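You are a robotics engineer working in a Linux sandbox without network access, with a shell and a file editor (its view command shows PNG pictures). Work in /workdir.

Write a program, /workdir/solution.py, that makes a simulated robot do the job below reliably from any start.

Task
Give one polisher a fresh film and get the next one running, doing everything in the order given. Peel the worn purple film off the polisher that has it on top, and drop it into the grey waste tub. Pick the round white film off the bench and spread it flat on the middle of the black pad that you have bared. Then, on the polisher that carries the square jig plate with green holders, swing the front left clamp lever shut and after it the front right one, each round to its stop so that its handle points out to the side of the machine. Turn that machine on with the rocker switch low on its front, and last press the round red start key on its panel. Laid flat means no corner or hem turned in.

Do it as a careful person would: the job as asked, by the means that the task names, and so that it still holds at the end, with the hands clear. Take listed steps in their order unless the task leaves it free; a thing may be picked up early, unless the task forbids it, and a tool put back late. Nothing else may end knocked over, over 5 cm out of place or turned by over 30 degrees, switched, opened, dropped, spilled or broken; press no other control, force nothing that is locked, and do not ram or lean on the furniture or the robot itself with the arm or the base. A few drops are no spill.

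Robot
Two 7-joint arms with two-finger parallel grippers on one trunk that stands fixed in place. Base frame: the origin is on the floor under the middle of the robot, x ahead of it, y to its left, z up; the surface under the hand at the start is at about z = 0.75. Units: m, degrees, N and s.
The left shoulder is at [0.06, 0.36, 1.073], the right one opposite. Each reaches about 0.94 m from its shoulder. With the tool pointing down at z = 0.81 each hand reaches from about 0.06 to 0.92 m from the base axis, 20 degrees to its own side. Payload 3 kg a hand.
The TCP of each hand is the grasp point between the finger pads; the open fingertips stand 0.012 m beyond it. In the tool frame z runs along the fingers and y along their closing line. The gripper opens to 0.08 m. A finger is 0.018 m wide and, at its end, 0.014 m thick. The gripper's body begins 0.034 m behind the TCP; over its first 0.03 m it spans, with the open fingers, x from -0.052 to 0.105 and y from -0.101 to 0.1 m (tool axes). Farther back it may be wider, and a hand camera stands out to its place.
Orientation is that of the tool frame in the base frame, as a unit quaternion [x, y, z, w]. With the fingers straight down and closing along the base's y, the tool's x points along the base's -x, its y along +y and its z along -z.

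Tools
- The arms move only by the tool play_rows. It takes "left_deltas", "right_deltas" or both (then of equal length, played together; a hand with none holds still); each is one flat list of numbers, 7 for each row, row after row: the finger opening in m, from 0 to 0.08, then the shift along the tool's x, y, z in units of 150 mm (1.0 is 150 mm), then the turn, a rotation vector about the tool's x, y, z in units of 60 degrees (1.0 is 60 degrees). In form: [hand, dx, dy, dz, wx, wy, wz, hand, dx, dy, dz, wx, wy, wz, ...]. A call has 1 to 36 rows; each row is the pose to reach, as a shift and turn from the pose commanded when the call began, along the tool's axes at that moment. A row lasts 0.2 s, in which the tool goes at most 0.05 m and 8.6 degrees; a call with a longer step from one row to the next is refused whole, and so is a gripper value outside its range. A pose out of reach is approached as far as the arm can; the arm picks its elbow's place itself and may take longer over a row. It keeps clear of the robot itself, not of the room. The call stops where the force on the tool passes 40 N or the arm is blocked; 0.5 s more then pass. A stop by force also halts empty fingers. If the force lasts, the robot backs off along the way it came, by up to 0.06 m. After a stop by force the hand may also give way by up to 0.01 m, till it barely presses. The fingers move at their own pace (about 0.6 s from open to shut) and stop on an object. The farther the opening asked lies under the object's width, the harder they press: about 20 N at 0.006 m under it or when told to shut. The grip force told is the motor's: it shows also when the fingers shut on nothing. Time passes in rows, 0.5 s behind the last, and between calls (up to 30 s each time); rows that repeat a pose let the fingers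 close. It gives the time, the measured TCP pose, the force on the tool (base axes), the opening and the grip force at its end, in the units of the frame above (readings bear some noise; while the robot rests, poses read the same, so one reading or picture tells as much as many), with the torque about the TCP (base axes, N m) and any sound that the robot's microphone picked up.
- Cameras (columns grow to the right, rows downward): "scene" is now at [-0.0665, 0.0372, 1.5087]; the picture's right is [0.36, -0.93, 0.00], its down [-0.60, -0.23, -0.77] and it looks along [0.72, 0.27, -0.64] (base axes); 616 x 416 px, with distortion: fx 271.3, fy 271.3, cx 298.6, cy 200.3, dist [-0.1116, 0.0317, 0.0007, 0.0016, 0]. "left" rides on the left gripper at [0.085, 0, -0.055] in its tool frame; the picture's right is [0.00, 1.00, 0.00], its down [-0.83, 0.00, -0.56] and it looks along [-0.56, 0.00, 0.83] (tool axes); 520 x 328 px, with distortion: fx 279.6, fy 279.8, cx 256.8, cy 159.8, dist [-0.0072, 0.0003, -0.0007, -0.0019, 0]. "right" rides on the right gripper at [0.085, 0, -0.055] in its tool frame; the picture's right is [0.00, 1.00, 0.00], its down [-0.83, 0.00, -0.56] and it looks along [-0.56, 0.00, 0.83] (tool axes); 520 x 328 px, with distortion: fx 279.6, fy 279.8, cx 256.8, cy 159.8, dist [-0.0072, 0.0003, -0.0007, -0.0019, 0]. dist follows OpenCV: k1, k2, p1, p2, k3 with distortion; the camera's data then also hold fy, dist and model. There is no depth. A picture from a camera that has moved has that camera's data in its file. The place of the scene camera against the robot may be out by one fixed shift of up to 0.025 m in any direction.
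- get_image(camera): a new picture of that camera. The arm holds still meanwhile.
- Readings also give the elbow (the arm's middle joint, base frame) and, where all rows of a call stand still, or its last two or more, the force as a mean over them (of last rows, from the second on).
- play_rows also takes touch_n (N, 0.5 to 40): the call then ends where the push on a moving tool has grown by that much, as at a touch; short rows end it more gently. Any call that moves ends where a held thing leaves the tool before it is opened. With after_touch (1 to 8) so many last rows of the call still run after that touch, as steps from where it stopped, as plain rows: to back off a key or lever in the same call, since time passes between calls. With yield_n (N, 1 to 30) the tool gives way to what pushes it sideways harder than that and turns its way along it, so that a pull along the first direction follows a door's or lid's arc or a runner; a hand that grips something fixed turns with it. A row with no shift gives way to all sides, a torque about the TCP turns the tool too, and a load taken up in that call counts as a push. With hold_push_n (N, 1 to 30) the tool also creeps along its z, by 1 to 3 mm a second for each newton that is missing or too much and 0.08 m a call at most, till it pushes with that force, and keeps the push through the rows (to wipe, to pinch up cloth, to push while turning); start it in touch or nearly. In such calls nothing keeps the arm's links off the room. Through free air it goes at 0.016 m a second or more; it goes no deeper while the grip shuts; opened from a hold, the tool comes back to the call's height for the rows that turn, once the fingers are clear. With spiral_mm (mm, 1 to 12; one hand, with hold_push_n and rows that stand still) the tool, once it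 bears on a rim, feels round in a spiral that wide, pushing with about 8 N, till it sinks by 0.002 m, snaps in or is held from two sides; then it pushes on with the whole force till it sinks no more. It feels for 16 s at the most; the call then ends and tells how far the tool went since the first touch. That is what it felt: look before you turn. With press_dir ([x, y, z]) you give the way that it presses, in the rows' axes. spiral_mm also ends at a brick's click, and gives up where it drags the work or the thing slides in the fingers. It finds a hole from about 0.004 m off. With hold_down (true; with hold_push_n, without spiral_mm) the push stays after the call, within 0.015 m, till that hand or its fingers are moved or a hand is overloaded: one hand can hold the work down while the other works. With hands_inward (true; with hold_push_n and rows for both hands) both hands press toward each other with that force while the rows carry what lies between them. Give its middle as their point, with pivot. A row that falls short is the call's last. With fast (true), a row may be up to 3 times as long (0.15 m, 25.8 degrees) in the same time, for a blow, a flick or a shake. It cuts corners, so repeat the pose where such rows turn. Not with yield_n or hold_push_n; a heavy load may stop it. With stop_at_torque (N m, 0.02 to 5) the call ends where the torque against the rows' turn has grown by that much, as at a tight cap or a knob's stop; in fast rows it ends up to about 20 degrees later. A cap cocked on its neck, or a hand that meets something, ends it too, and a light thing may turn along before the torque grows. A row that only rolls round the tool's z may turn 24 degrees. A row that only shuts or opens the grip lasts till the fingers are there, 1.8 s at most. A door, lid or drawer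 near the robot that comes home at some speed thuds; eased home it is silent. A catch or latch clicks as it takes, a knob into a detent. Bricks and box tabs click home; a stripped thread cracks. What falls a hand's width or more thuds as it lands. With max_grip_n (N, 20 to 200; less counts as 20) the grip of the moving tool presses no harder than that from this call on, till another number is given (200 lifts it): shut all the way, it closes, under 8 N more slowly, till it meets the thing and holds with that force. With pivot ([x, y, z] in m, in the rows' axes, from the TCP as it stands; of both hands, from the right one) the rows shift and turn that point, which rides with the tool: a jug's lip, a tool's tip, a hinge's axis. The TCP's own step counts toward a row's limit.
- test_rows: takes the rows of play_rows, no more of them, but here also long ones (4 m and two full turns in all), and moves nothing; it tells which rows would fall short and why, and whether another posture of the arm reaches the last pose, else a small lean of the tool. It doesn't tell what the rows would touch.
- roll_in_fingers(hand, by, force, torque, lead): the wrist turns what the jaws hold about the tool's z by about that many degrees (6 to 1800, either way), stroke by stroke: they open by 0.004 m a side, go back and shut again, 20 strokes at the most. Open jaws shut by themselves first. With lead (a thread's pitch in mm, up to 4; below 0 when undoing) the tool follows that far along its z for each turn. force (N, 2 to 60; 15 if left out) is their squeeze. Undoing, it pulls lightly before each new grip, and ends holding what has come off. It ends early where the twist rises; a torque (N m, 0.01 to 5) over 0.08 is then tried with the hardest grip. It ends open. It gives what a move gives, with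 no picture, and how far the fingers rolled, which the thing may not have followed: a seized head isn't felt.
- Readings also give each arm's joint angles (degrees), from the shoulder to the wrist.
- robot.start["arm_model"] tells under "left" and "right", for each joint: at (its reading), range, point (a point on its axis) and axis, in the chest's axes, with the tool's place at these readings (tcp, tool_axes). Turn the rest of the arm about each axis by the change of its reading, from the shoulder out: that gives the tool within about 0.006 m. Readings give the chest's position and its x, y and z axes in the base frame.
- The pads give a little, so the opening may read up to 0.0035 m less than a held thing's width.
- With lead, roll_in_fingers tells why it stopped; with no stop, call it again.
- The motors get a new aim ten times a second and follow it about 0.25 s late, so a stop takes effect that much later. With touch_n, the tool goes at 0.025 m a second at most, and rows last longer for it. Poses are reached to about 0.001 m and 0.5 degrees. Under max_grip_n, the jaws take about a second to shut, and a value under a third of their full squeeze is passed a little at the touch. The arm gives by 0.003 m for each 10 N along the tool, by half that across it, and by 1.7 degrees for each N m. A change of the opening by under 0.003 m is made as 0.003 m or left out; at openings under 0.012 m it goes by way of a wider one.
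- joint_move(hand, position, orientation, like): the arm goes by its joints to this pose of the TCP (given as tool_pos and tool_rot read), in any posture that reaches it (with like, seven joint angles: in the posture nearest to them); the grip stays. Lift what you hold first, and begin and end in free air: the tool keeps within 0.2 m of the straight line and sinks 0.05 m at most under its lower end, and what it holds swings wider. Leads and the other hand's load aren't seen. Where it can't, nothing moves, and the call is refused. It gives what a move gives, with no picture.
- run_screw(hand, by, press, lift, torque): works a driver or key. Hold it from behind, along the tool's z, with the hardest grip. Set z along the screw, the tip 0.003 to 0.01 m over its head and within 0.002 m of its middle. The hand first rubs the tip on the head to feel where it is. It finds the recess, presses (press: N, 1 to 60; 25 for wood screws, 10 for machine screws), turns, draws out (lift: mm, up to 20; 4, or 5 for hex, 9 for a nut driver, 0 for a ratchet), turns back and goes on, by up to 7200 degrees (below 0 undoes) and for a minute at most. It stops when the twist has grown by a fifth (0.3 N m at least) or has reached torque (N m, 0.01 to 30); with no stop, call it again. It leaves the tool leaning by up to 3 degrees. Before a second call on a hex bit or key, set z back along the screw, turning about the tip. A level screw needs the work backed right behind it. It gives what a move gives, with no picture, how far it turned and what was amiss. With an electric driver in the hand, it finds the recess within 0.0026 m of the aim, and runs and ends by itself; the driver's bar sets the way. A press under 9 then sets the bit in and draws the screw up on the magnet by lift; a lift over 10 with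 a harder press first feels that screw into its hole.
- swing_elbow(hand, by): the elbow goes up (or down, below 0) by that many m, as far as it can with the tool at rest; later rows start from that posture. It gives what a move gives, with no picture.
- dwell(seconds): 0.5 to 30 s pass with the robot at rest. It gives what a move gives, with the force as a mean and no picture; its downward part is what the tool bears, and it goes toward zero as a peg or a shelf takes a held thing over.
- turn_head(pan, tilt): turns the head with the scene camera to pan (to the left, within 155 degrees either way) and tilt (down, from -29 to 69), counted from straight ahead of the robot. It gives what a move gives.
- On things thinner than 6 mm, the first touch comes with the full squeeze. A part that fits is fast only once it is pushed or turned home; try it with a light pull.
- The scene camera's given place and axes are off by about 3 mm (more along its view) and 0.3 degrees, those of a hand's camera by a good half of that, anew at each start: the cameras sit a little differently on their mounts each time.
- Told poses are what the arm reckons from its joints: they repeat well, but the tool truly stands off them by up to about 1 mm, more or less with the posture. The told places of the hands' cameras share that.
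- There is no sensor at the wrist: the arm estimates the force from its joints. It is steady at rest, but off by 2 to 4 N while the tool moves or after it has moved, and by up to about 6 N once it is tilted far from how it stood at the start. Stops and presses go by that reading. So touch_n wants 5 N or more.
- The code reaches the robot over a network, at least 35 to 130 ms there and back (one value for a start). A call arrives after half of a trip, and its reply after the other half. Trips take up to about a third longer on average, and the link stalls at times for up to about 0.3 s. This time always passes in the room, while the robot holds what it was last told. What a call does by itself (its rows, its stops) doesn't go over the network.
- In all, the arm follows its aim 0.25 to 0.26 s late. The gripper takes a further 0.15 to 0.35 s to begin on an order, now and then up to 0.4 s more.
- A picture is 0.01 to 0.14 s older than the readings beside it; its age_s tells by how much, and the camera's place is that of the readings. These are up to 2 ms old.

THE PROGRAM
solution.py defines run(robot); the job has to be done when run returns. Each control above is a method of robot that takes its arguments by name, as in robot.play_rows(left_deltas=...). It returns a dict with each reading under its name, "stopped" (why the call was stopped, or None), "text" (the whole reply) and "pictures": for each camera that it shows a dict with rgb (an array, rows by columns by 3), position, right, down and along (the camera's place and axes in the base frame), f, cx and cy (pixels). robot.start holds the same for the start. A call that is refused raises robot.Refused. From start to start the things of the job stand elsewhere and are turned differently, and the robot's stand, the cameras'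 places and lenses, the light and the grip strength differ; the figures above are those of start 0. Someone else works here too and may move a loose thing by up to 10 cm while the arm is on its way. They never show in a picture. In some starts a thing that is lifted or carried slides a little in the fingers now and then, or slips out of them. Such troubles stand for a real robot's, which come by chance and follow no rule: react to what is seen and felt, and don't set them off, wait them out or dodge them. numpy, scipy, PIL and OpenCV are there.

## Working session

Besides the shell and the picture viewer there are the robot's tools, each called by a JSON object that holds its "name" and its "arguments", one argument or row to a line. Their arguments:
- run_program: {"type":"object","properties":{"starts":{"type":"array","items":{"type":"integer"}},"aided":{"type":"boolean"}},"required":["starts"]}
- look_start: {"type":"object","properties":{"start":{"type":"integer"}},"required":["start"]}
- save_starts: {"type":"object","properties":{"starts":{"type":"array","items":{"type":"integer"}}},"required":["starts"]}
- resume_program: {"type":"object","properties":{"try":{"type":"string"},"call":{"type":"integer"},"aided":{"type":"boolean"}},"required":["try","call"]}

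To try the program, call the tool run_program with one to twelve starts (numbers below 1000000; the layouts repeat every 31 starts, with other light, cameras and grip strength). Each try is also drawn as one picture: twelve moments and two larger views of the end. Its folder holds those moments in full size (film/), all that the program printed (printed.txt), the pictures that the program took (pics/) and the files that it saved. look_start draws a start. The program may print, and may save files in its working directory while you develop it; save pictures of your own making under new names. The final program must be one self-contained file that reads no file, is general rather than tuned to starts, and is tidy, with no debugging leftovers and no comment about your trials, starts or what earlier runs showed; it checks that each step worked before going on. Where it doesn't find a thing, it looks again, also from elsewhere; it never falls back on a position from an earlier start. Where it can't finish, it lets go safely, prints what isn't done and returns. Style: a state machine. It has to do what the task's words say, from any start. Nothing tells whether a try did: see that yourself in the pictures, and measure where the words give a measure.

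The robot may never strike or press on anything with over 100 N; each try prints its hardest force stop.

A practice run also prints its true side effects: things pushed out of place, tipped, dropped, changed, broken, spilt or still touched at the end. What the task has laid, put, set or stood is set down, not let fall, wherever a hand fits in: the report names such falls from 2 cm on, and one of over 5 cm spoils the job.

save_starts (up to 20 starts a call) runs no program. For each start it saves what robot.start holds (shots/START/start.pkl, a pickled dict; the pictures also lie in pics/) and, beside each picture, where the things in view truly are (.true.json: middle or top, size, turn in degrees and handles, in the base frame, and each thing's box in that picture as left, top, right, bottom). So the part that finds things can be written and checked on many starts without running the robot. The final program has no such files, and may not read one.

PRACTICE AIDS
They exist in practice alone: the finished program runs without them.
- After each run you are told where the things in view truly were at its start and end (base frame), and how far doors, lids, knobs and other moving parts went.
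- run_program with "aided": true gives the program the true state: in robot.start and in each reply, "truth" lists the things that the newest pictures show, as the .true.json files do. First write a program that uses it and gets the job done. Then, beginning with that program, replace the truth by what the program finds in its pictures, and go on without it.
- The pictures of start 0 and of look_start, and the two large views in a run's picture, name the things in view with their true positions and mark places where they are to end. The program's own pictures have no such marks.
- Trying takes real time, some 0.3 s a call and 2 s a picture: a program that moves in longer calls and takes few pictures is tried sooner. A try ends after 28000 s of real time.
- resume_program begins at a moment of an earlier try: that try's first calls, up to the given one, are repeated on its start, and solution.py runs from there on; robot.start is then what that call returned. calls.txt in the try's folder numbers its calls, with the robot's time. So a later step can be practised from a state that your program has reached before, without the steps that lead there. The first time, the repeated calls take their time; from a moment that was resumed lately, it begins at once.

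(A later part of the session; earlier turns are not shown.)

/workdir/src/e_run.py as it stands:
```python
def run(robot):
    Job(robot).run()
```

{"name": "run_program", "arguments": {
  "starts": [5,7,12,22],
  "aided": true
}}

```text
start 5: the program ran to its end; ended at 182 s after 129 calls; force stops 2, the hardest at 40 N; side effects: none; picture: runs/018_start5/film.png
truly, at the start (base frame, m): polishing film middle [0.662, 0.419, 1.019], its own corners [[0.617, 0.464, 1.019], [0.617, 0.374, 1.019], [0.707, 0.374, 1.019], [0.707, 0.464, 1.019]], 100% lying open; waste water tub middle [0.359, 0.064, 0.8], turned 3.0 degrees; polishing film middle [0.39, 0.4, 0.75], its own corners [[0.345, 0.445, 0.75], [0.345, 0.355, 0.75], [0.435, 0.355, 0.75], [0.435, 0.445, 0.75]], 100% lying open; first polisher pad seat top [0.662, 0.419, 1.019], turned -90.0 degrees; front left clamp lever middle [0.558, 0.014, 1.043], turned to 115.0 degrees (shut 0.0, open 115.0); front right clamp lever middle [0.552, -0.162, 1.043], turned to 115.0 degrees (shut 0.0, open 115.0); mains switch middle [0.489, -0.152, 0.785], turned to -12.0 degrees (shut -12.0, open 12.0); start key middle [0.509, -0.125, 0.87], slid to -0.0 (shut 0.0, open 0.001); green-holder polishing jig middle [0.661, -0.073, 1.029], turned -91.0 degrees; back right clamp lever middle [0.751, -0.181, 1.043], turned to 0.0 degrees (shut 0.0, open 115.0); front right clamp lever middle [0.547, 0.324, 1.043], turned to 112.0 degrees (shut 0.0, open 115.0); back left clamp lever middle [0.758, 0.034, 1.043], turned to 0.0 degrees (shut 0.0, open 115.0); front left clamp lever middle [0.551, 0.501, 1.043], turned to 115.0 degrees (shut 0.0, open 115.0); rubber polishing pad middle [0.662,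 0.419, 1.016], turned -90.0 degrees; back right clamp lever middle [0.763, 0.325, 1.043], turned to 115.0 degrees (shut 0.0, open 115.0); platen middle [0.662, 0.419, 1.008], turned to -0.0 degrees (shut 0.0, open 360.0)
truly, at the end (base frame, m): polishing film middle [0.662, 0.419, 1.019], its own corners [[0.617, 0.464, 1.019], [0.617, 0.374, 1.019], [0.707, 0.374, 1.019], [0.707, 0.464, 1.019]], 100% lying open; waste water tub middle [0.359, 0.064, 0.8], turned 3.0 degrees; polishing film middle [0.423, 0.439, 0.754], its own corners [[0.376, 0.481, 0.751], [0.383, 0.394, 0.761], [0.469, 0.396, 0.753], [0.466, 0.486, 0.75]], 100% lying open; first polisher pad seat top [0.662, 0.419, 1.019], turned -90.0 degrees; front left clamp lever middle [0.558, 0.014, 1.043], turned to 115.0 degrees (shut 0.0, open 115.0); front right clamp lever middle [0.552, -0.162, 1.043], turned to 115.0 degrees (shut 0.0, open 115.0); mains switch middle [0.489, -0.152, 0.785], turned to -12.0 degrees (shut -12.0, open 12.0); start key middle [0.509, -0.125, 0.87], slid to -0.0 (shut 0.0, open 0.001); front left clamp lever middle [0.551, 0.501, 1.043], turned to 115.0 degrees (shut 0.0, open 115.0); front right clamp lever middle [0.547, 0.324, 1.043], turned to 112.0 degrees (shut 0.0, open 115.0); clear key middle [0.509, -0.103, 0.87], slid to -0.0 (shut 0.0, open 0.001); jog key middle [0.51, -0.08, 0.87], slid to -0.0 (shut 0.0, open 0.001); rubber polishing pad middle [0.662, 0.419, 1.016], turned -90.0 degrees; platen middle [0.662, 0.419, 1.008], turned to -0.0 degrees (shut 0.0, open 360.0); down key middle [0.51, -0.058, 0.87], slid to -0.0 (shut 0.0, open 0.001); mode key middle [0.504, 0.473, 0.87], slid to -0.0 (shut 0.0, open 0.001)
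truly, parts that move: front left clamp lever turns from 0 (shut) to 115 (open) degrees: 115 at the start, 115 to 115 on the way, 115 at the end; front right clamp lever turns from 0 (shut) to 115 (open) degrees: 115 at the start, 115 to 115 on the way, 115 at the end; mains switch turns from -12 (shut) to 12 (open) degrees: -12 at the start, -12 to -12 on the way, -12 at the end; start key slides from 0 (shut) to 1 (open) mm: -0 at the start, -0 to -0 on the way, -0 at the end; back right clamp lever turns from 0 (shut) to 115 (open) degrees: 0 at the start, 0 to 0 on the way, 0 at the end; front right clamp lever turns from 0 (shut) to 115 (open) degrees: 112 at the start, 112 to 112 on the way, 112 at the end; back left clamp lever turns from 0 (shut) to 115 (open) degrees: 0 at the start, 0 to 115 on the way, 115 at the end; front left clamp lever turns from 0 (shut) to 115 (open) degrees: 115 at the start, 115 to 115 on the way, 115 at the end

start 7: the program ran to its end; ended at 189 s after 136 calls; force stops 0; side effects: none; picture: runs/018_start7/film.png
truly, at the start (base frame, m): polishing film middle [0.712, 0.369, 1.019], its own corners [[0.667, 0.414, 1.019], [0.667, 0.324, 1.019], [0.757, 0.324, 1.019], [0.757, 0.414, 1.019]], 100% lying open; waste water tub middle [0.42, 0.086, 0.8], turned -10.0 degrees; polishing film middle [0.44, 0.35, 0.75], its own corners [[0.395, 0.395, 0.75], [0.395, 0.305, 0.75], [0.485, 0.305, 0.75], [0.485, 0.395, 0.75]], 100% lying open; first polisher pad seat top [0.712, 0.369, 1.019], turned -90.0 degrees; front left clamp lever middle [0.608, -0.036, 1.043], turned to 115.0 degrees (shut 0.0, open 115.0); front right clamp lever middle [0.602, -0.212, 1.043], turned to 115.0 degrees (shut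 0.0, open 115.0); mains switch middle [0.539, -0.202, 0.785], turned to -12.0 degrees (shut -12.0, open 12.0); start key middle [0.559, -0.175, 0.87], slid to -0.0 (shut 0.0, open 0.001); front right clamp lever middle [0.597, 0.274, 1.043], turned to 112.0 degrees (shut 0.0, open 115.0); back right clamp lever middle [0.801, -0.231, 1.043], turned to 0.0 degrees (shut 0.0, open 115.0); green-holder polishing jig middle [0.711, -0.122, 1.029], turned -91.0 degrees; front left clamp lever middle [0.601, 0.451, 1.043], turned to 115.0 degrees (shut 0.0, open 115.0); rubber polishing pad middle [0.712, 0.369, 1.016], turned -90.0 degrees; platen middle [0.712, 0.369, 1.008], turned to -0.0 degrees (shut 0.0, open 360.0); back right clamp lever middle [0.813, 0.276, 1.043], turned to 115.0 degrees (shut 0.0, open 115.0); back left clamp lever middle [0.808, -0.016, 1.043], turned to 0.0 degrees (shut 0.0, open 115.0)
truly, at the end (base frame, m): polishing film middle [0.712, 0.369, 1.019], its own corners [[0.667, 0.414, 1.019], [0.667, 0.324, 1.019], [0.757, 0.324, 1.019], [0.757, 0.414, 1.019]], 100% lying open; waste water tub middle [0.42, 0.086, 0.8], turned -10.0 degrees; polishing film middle [0.455, 0.352, 0.752], its own corners [[0.399, 0.381, 0.752], [0.427, 0.296, 0.759], [0.511, 0.322, 0.75], [0.484, 0.408, 0.751]], 100% lying open; first polisher pad seat top [0.712, 0.369, 1.019], turned -90.0 degrees; front left clamp lever middle [0.608, -0.036, 1.043], turned to 115.0 degrees (shut 0.0, open 115.0); front right clamp lever middle [0.602, -0.212, 1.043], turned to 115.0 degrees (shut 0.0, open 115.0); mains switch middle [0.539, -0.202, 0.785], turned to -12.0 degrees (shut -12.0, open 12.0); start key middle [0.559, -0.175, 0.87], slid to -0.0 (shut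 0.0, open 0.001); clear key middle [0.559, -0.153, 0.87], slid to -0.0 (shut 0.0, open 0.001); jog key middle [0.56, -0.13, 0.87], slid to -0.0 (shut 0.0, open 0.001); front left clamp lever middle [0.601, 0.451, 1.043], turned to 115.0 degrees (shut 0.0, open 115.0); down key middle [0.56, -0.108, 0.87], slid to -0.0 (shut 0.0, open 0.001); up key middle [0.56, -0.085, 0.87], slid to -0.0 (shut 0.0, open 0.001); mode key middle [0.561, -0.063, 0.87], slid to -0.0 (shut 0.0, open 0.001); front right clamp lever middle [0.597, 0.274, 1.043], turned to 112.0 degrees (shut 0.0, open 115.0); second fibre polisher middle [0.686, -0.122, 0.912], turned -91.0 degrees
truly, parts that move: front left clamp lever turns from 0 (shut) to 115 (open) degrees: 115 at the start, 115 to 115 on the way, 115 at the end; front right clamp lever turns from 0 (shut) to 115 (open) degrees: 115 at the start, 115 to 115 on the way, 115 at the end; mains switch turns from -12 (shut) to 12 (open) degrees: -12 at the start, -12 to -12 on the way, -12 at the end; start key slides from 0 (shut) to 1 (open) mm: -0 at the start, -0 to -0 on the way, -0 at the end; front right clamp lever turns from 0 (shut) to 115 (open) degrees: 112 at the start, 112 to 112 on the way, 112 at the end; back right clamp lever turns from 0 (shut) to 115 (open) degrees: 0 at the start, 0 to 0 on the way, 0 at the end; front left clamp lever turns from 0 (shut) to 115 (open) degrees: 115 at the start, 115 to 115 on the way, 115 at the end; platen turns from 0 (shut) to 360 (open) degrees: -0 at the start, -0 to -0 on the way, -0 at the end

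start 12: the program crashed; ended at 130 s after 101 calls; force stops 0; side effects: none; picture: runs/018_start12/film.png
truly, at the start (base frame, m): polishing film middle [0.812, 0.419, 1.019], its own corners [[0.767, 0.464, 1.019], [0.767, 0.374, 1.019], [0.857, 0.374, 1.019], [0.857, 0.464, 1.019]], 100% lying open; waste water tub middle [0.525, 0.062, 0.8], turned -3.0 degrees; polishing film middle [0.54, 0.4, 0.75], its own corners [[0.495, 0.445, 0.75], [0.495, 0.355, 0.75], [0.585, 0.355, 0.75], [0.585, 0.445, 0.75]], 100% lying open; first polisher pad seat top [0.812, 0.419, 1.019], turned -90.0 degrees; front left clamp lever middle [0.708, 0.014, 1.043], turned to 115.0 degrees (shut 0.0, open 115.0); front right clamp lever middle [0.702, -0.162, 1.043], turned to 115.0 degrees (shut 0.0, open 115.0); mains switch middle [0.639, -0.152, 0.785], turned to -12.0 degrees (shut -12.0, open 12.0); start key middle [0.659, -0.125, 0.87], slid to -0.0 (shut 0.0, open 0.001); front right clamp lever middle [0.697, 0.324, 1.043], turned to 112.0 degrees (shut 0.0, open 115.0); front left clamp lever middle [0.701, 0.501, 1.043], turned to 115.0 degrees (shut 0.0, open 115.0); green-holder polishing jig middle [0.811, -0.073, 1.029], turned -91.0 degrees; rubber polishing pad middle [0.812, 0.419, 1.016], turned -90.0 degrees; platen middle [0.812, 0.419, 1.008], turned to -0.0 degrees (shut 0.0, open 360.0)
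truly, at the end (base frame, m): polishing film middle [0.812, 0.419, 1.019], its own corners [[0.767, 0.464, 1.019], [0.767, 0.374, 1.019], [0.857, 0.374, 1.019], [0.857, 0.464, 1.019]], 100% lying open; waste water tub middle [0.525, 0.062, 0.8], turned -3.0 degrees; polishing film middle [0.518, 0.418, 0.76], its own corners [[0.462, 0.441, 0.757], [0.489, 0.365, 0.761], [0.573, 0.389, 0.763], [0.546, 0.472, 0.752]], 100% lying open; first polisher pad seat top [0.812, 0.419, 1.019], turned -90.0 degrees; front left clamp lever middle [0.708, 0.014, 1.043], turned to 115.0 degrees (shut 0.0, open 115.0); front right clamp lever middle [0.702, -0.162, 1.043], turned to 115.0 degrees (shut 0.0, open 115.0); mains switch middle [0.639, -0.152, 0.785], turned to -12.0 degrees (shut -12.0, open 12.0); start key middle [0.659, -0.125, 0.87], slid to -0.0 (shut 0.0, open 0.001); mains switch middle [0.634, 0.334, 0.785], turned to 12.0 degrees (shut -12.0, open 12.0); start key middle [0.654, 0.361, 0.87], slid to -0.0 (shut 0.0, open 0.001); masking tape roll middle [0.694, 0.223, 0.76], turned -60.0 degrees; first fibre polisher middle [0.78, 0.416, 0.912], turned -90.0 degrees; front left clamp lever middle [0.701, 0.501, 1.043], turned to 115.0 degrees (shut 0.0, open 115.0); front right clamp lever middle [0.697, 0.324, 1.043], turned to 112.0 degrees (shut 0.0, open 115.0); water bottle middle [0.663, 0.117, 0.828], turned -70.0 degrees; bottle cap middle [0.663, 0.117, 0.902], turned -70.0 degrees
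truly, parts that move: front left clamp lever turns from 0 (shut) to 115 (open) degrees: 115 at the start, 115 to 115 on the way, 115 at the end; front right clamp lever turns from 0 (shut) to 115 (open) degrees: 115 at the start, 115 to 115 on the way, 115 at the end; mains switch turns from -12 (shut) to 12 (open) degrees: -12 at the start, -12 to -12 on the way, -12 at the end; start key slides from 0 (shut) to 1 (open) mm: -0 at the start, -0 to -0 on the way, -0 at the end; front right clamp lever turns from 0 (shut) to 115 (open) degrees: 112 at the start, 112 to 112 on the way, 112 at the end; front left clamp lever turns from 0 (shut) to 115 (open) degrees: 115 at the start, 115 to 115 on the way, 115 at the end; platen turns from 0 (shut) to 360 (open) degrees: -0 at the start, -0 to -0 on the way, -0 at the end; down key slides from 0 (shut) to 1 (open) mm: -0 at the start, -0 to -0 on the way, -0 at the end
Traceback (most recent call last):
  File "solution.py", line 748, in run
    a.move(film + (TIP_LENGTH + 0.0025) * UP, step=0.01); free = step(a, -0.0005)[0]; s = 'F%d free %.1f:' % (F, free)
           ~~~~~^~~~~~~~~~~~~~~~~~~~~~~~~~~~
TypeError: unsupported operand type(s) for +: 'NoneType' and 'float'

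start 22: the program crashed; ended at 43 s after 33 calls; force stops 0; side effects: none; picture: runs/018_start22/film.png
truly, at the start (base frame, m): polishing film middle [0.562, 0.469, 1.019], its own corners [[0.517, 0.514, 1.019], [0.517, 0.424, 1.019], [0.607, 0.424, 1.019], [0.607, 0.514, 1.019]], 100% lying open; waste water tub middle [0.265, 0.184, 0.8], turned -104.0 degrees; polishing film middle [0.29, 0.45, 0.75], its own corners [[0.245, 0.495, 0.75], [0.245, 0.405, 0.75], [0.335, 0.405, 0.75], [0.335, 0.495, 0.75]], 100% lying open; first polisher pad seat top [0.562, 0.469, 1.019], turned -90.0 degrees; front left clamp lever middle [0.458, 0.064, 1.043], turned to 115.0 degrees (shut 0.0, open 115.0); front right clamp lever middle [0.452, -0.112, 1.043], turned to 115.0 degrees (shut 0.0, open 115.0); mains switch middle [0.389, -0.102, 0.785], turned to -12.0 degrees (shut -12.0, open 12.0); start key middle [0.409, -0.075, 0.87], slid to -0.0 (shut 0.0, open 0.001); front right clamp lever middle [0.447, 0.374, 1.043], turned to 112.0 degrees (shut 0.0, open 115.0); front left clamp lever middle [0.451, 0.551, 1.043], turned to 115.0 degrees (shut 0.0, open 115.0); rubber polishing pad middle [0.562, 0.469, 1.016], turned -90.0 degrees; platen middle [0.562, 0.469, 1.008], turned to -0.0 degrees (shut 0.0, open 360.0); back right clamp lever middle [0.663, 0.376, 1.043], turned to 115.0 degrees (shut 0.0, open 115.0); back left clamp lever middle [0.66, 0.553, 1.043], turned to 115.0 degrees (shut 0.0, open 115.0); green-holder polishing jig middle [0.561, -0.022, 1.029], turned -91.0 degrees; back right clamp lever middle [0.651, -0.131, 1.043], turned to 0.0 degrees (shut 0.0, open 115.0)
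truly, at the end (base frame, m): polishing film middle [0.562, 0.469, 1.019], its own corners [[0.517, 0.514, 1.019], [0.517, 0.424, 1.019], [0.607, 0.424, 1.019], [0.607, 0.514, 1.019]], 100% lying open; polishing film middle [0.286, 0.449, 0.753], its own corners [[0.241, 0.493, 0.753], [0.242, 0.403, 0.754], [0.332, 0.405, 0.753], [0.33, 0.494, 0.753]], 100% lying open; first polisher pad seat top [0.562, 0.469, 1.019], turned -90.0 degrees; front left clamp lever middle [0.458, 0.064, 1.043], turned to 115.0 degrees (shut 0.0, open 115.0); front right clamp lever middle [0.452, -0.112, 1.043], turned to 115.0 degrees (shut 0.0, open 115.0); mains switch middle [0.389, -0.102, 0.785], turned to -12.0 degrees (shut -12.0, open 12.0); start key middle [0.409, -0.075, 0.87], slid to -0.0 (shut 0.0, open 0.001); masking tape roll middle [0.444, 0.273, 0.76], turned -60.0 degrees; first fibre polisher middle [0.53, 0.466, 0.912], turned -90.0 degrees; front right clamp lever middle [0.447, 0.374, 1.043], turned to 112.0 degrees (shut 0.0, open 115.0); front left clamp lever middle [0.451, 0.551, 1.043], turned to 115.0 degrees (shut 0.0, open 115.0); platen middle [0.562, 0.469, 1.008], turned to -0.0 degrees (shut 0.0, open 360.0); rubber polishing pad middle [0.562, 0.469, 1.016], turned -90.0 degrees; bottle cap middle [0.51, -0.455, 0.902], turned -70.0 degrees; fibre connector middle [0.281, 0.85, 0.866], turned -177.0 degrees; back right clamp lever middle [0.651, -0.131, 1.043], turned to 0.0 degrees (shut 0.0, open 115.0)
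truly, parts that move: front left clamp lever turns from 0 (shut) to 115 (open) degrees: 115 at the start, 115 to 115 on the way, 115 at the end; front right clamp lever turns from 0 (shut) to 115 (open) degrees: 115 at the start, 115 to 115 on the way, 115 at the end; mains switch turns from -12 (shut) to 12 (open) degrees: -12 at the start, -12 to -12 on the way, -12 at the end; start key slides from 0 (shut) to 1 (open) mm: -0 at the start, -0 to -0 on the way, -0 at the end; front right clamp lever turns from 0 (shut) to 115 (open) degrees: 112 at the start, 112 to 112 on the way, 112 at the end; front left clamp lever turns from 0 (shut) to 115 (open) degrees: 115 at the start, 115 to 115 on the way, 115 at the end; platen turns from 0 (shut) to 360 (open) degrees: -0 at the start, -0 to -0 on the way, -0 at the end; back right clamp lever turns from 0 (shut) to 115 (open) degrees: 115 at the start, 115 to 115 on the way, 115 at the end
Traceback (most recent call last):
  File "solution.py", line 756, in run
    a.move(film + 0.08 * UP, step=0.01); s += ' UP ' + brief(job, film)[0]
    ~~~~~~^^^^^^^^^^^^^^^^^^^^^^^^^^^^^
  File "solution.py", line 277, in move
    raise Trouble(f"the {self.side} hand cannot reach {np.round(position, 3)}")
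<run_path>.Trouble: the left hand cannot reach [0.292 0.452 0.83 ]
```

```bash
cd /workdir && ls runs | tail -20 && cat dev/build.sh && wc -l src/*.py && cat src/a_head.py src/b_vision.py
```

```text
013_start1
013_start12
013_start6
014_start0
014_start12
014_start2
014_start5
015_start0
015_start13
015_start22
015_start5
016_start22
016_start5
017_start13
017_start22
017_start5
018_start12
018_start22
018_start5
018_start7
#!/bin/bash
# build.sh [extra files]: the program, with development files behind it if given
cd /workdir; cat src/a_head.py src/b_vision.py src/c_arm.py src/d_job.py src/e_run.py "$@" > solution.py; python3 -m py_compile solution.py && python3 -c "exec(open('/workdir/solution.py').read().replace(\"open('log.txt', 'w')\",\"open('/dev/null','w')\"))" && echo built
   58 src/a_head.py
  125 src/b_vision.py
  120 src/c_arm.py
  374 src/d_job.py
    2 src/e_run.py
  679 total
"""Change the film on one polisher, then clamp, switch on and start the one with the jig.

The job is a state machine (class Job). Every place is measured in the pictures of the
run itself; the constants below are the sizes of the things and of the hand, in metres.
A thing's place is (x, y, z, yaw in degrees). A polisher's frame lies on the floor under
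its middle, with x pointing away from its panel.
"""
import collections
import enum
import itertools

import cv2
import numpy as np
from scipy import ndimage
from scipy.spatial.transform import Rotation

BENCH_Z = 0.75
FILM_RADIUS = 0.0635
TUB_HALF = np.array([0.08, 0.065])
TUB_RIM_Z = 0.85

PAD_Z = 1.019
JIG_Z = 1.038
FRONT_X = -0.175
PANEL_MIDDLE = np.array([-0.1388, -0.001, 0.8936])
PANEL_HALF = np.array([0.078, 0.0445])
PANEL_UP = np.array([0.426, 0.0, 0.905])

UP = np.array([0.0, 0.0, 1.0])


def vec(*values):
    return np.array(values, float)


def turn(axis, degrees):
    return Rotation.from_euler(axis, degrees, degrees=True).as_matrix()


def to_base(place, point):
    """A point given in the frame of a thing, in the base frame."""
    return place[:3] + np.asarray(point, float) @ turn("z", place[3]).T


def to_local(place, point):
    """A point given in the base frame, in the frame of a thing."""
    return (np.asarray(point, float) - place[:3]) @ turn("z", place[3])


def grid(*axes):
    return np.array(list(itertools.product(*axes)), float)


def span(half, step):
    count = int(round(half / step))
    return np.arange(-count, count + 1) * step


# ---------------------------------------------------------------- seeing

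Outline = collections.namedtuple("Outline", "points normals tangents polarity contrast turns")


def disc_outline(radius, polarity, contrast):
    angles = np.linspace(0, 2 * np.pi, 48, endpoint=False)
    normals = np.stack([np.cos(angles), np.sin(angles), 0 * angles], axis=1)
    return Outline(radius * normals, normals, np.cross(UP, normals), polarity, contrast, False)


def rectangle_outline(middle, axes, half, polarity, contrast):
    points, normals, tangents = [], [], []
    for (across, along), side, share in itertools.product([(0, 1), (1, 0)], (-1, 1), np.linspace(-0.8, 0.8, 10)):
        points.append(middle + side * half[across] * axes[across] + share * half[along] * axes[along])
        normals.append(side * axes[across])
        tangents.append(axes[along])
    return Outline(np.array(points), np.array(normals), np.array(tangents), polarity, contrast, True)


FILM = disc_outline(FILM_RADIUS, 1, 0.15)
TUB = rectangle_outline(np.zeros(3), np.eye(3), TUB_HALF - 0.006, -1, 0.15)
PANEL = rectangle_outline(PANEL_MIDDLE, [vec(0, 1, 0), PANEL_UP], PANEL_HALF, 1, 0.4)


class View:
    """One picture with its camera."""

    def __init__(self, picture):
        self.eye = np.array(picture["position"], float)
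        self.axes = np.array([picture["right"], picture["down"], picture["along"]], float)
        self.focal = vec(picture["f"], picture.get("fy", picture["f"]))
        self.centre = vec(picture["cx"], picture["cy"])
        self.distortion = np.array(picture.get("dist", np.zeros(5)), float)
        rgb = cv2.GaussianBlur(np.asarray(picture["rgb"], np.float32), (0, 0), 0.8)
        red, green, blue = np.moveaxis(np.log(rgb + 15), 2, 0)
        self.brightness = green
        self.blueness = blue - red
        self.paleness = 2 * blue - red
        self.purple = ((blue - green > 0.24) & (red - green > -0.09) & (blue - red > 0.1)).astype(np.float32)
        self.green = ((green - red > 0.35) & (green - blue > 0.1)).astype(np.float32)
        self.red = ((red - green > 0.5) & (red - blue > 0.5)).astype(np.float32)
        # The tub's thin light rim, widened so that a coarse search cannot step over it.
        self.rims = cv2.dilate(green, np.ones((5, 5), np.uint8))
        self.rims[cv2.dilate(self.purple, np.ones((9, 9), np.uint8)) > 0] = np.nan

    def pixels(self, points):
        local = (np.asarray(points, float) - self.eye) @ self.axes.T
        depth = np.where(local[..., 2] > 0.01, local[..., 2], np.nan)
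        x, y = local[..., 0] / depth, local[..., 1] / depth
        k1, k2, p1, p2, k3 = self.distortion
        r2 = x * x + y * y
        radial = 1 + r2 * (k1 + r2 * (k2 + r2 * k3))
        u = x * radial + 2 * p1 * x * y + p2 * (r2 + 2 * x * x)
        v = y * radial + p1 * (r2 + 2 * y * y) + 2 * p2 * x * y
        return np.stack([u, v], axis=-1) * self.focal + self.centre

    def on_level(self, pixels, z):
        """Where the rays through these pixels meet the level z."""
        matrix = np.array([[self.focal[0], 0, self.centre[0]], [0, self.focal[1], self.centre[1]], [0, 0, 1]])
        flat = cv2.undistortPoints(np.asarray(pixels, float).reshape(-1, 1, 2), matrix, self.distortion)
        rays = np.insert(flat.reshape(-1, 2), 2, 1, axis=1) @ self.axes
        return self.eye + rays * (z - self.eye[2]) / np.minimum(rays[:, 2:], -1e-3)

    def sample(self, layer, points):
        """The values of a layer where these points show; NaN outside the picture."""
        pixels = np.nan_to_num(self.pixels(points), nan=-9.0)
        return ndimage.map_coordinates(layer, [pixels[..., 1], pixels[..., 0]], order=1, cval=np.nan)

    def patches(self, mask, z, join=1):
        """(middle, area, width) of each patch of a mask, taken to lie at the level z."""
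        count, labels = cv2.connectedComponents(cv2.dilate(mask.astype(np.uint8), np.ones((join, join), np.uint8)))
        found = []
        for label in np.flatnonzero(np.bincount(labels[mask > 0], minlength=count) >= 25):
            rows, columns = np.nonzero((labels == label) & (mask > 0))
            points = self.on_level(np.stack([columns, rows], axis=1), z)
            depth = (points - self.eye) @ self.axes[2]
            areas = depth ** 3 / (self.focal.prod() * (self.eye[2] - z))
            found.append((areas @ points / areas.sum(), areas.sum(), np.ptp(points[:, :2], axis=0).max()))
        return sorted(found, key=lambda patch: -patch[1])

    def match(self, layer, outline, places, reach):
        """For each place, the share of an outline along which the layer steps the right way."""
        cos, sin = np.cos(np.radians(places[:, 3:])), np.sin(np.radians(places[:, 3:]))
        sides = []
        for side in (-reach, reach):
            x, y, z = (outline.points + side * outline.normals).T
            points = np.stack([cos * x - sin * y, sin * x + cos * y, 0 * cos + z], axis=-1) + places[:, None, :3]
            sides.append(self.sample(layer, points))
        steps = np.nan_to_num(outline.polarity * (sides[0] - sides[1]))
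        return np.tanh(steps / outline.contrast).mean(axis=1)

    def refine(self, layer, outline, place, reach):
        """One least-squares step that moves an outline onto the edges found within reach of it."""
        offsets = span(reach + 0.001, 0.0005)
        across = outline.points[:, None] + offsets[:, None] * outline.normals[:, None]
        profiles = self.sample(layer, to_base(place, across))
        slopes = np.nan_to_num(outline.polarity * (profiles[:, :-4] - profiles[:, 4:]))
        gaps = offsets[2:-2][np.argmax(slopes, axis=1)]
        trust = np.clip(slopes.max(axis=1) / outline.contrast, 0, 1)
        rotation = turn("z", place[3])
        points, normals = outline.points @ rotation.T, outline.normals @ rotation.T
        sideways = np.cross(outline.tangents @ rotation.T, place[:3] + points - self.eye)
        sideways /= (sideways * normals).sum(axis=1, keepdims=True)
        turning = (sideways * np.cross(UP, points)).sum(axis=1) * outline.turns
        design = np.column_stack([sideways[:, :2], turning * 10, np.ones(len(gaps))])
        change, damping = np.zeros(4), np.diag([0.05, 0.05, 0.05, 1.0])
        for _ in range(6):
            weights = trust / (1 + ((gaps - design @ change) / (reach / 3)) ** 2)
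            change = np.linalg.solve(design.T * weights @ design + damping, design.T * weights @ gaps)
        return place + vec(change[0], change[1], 0, np.degrees(change[2] * 10))

    def fit(self, layer, outline, places, spacing):
        """The place, near one of those given, where an outline fits best, and how well it does."""
        coarse = self.match(layer, outline, places, spacing)
        results = []
        for _ in range(4):
            place = places[np.argmax(coarse)]
            coarse[np.linalg.norm(places[:, :2] - place[:2], axis=1) < 1.5 * spacing] = -1
            for reach in (1.5 * spacing, spacing, 0.004, 0.003):
                place = self.refine(layer, outline, place, reach)
            results.append((place, self.match(layer, outline, place[None], 0.004)[0]))
        return max(results, key=lambda result: result[1])
```

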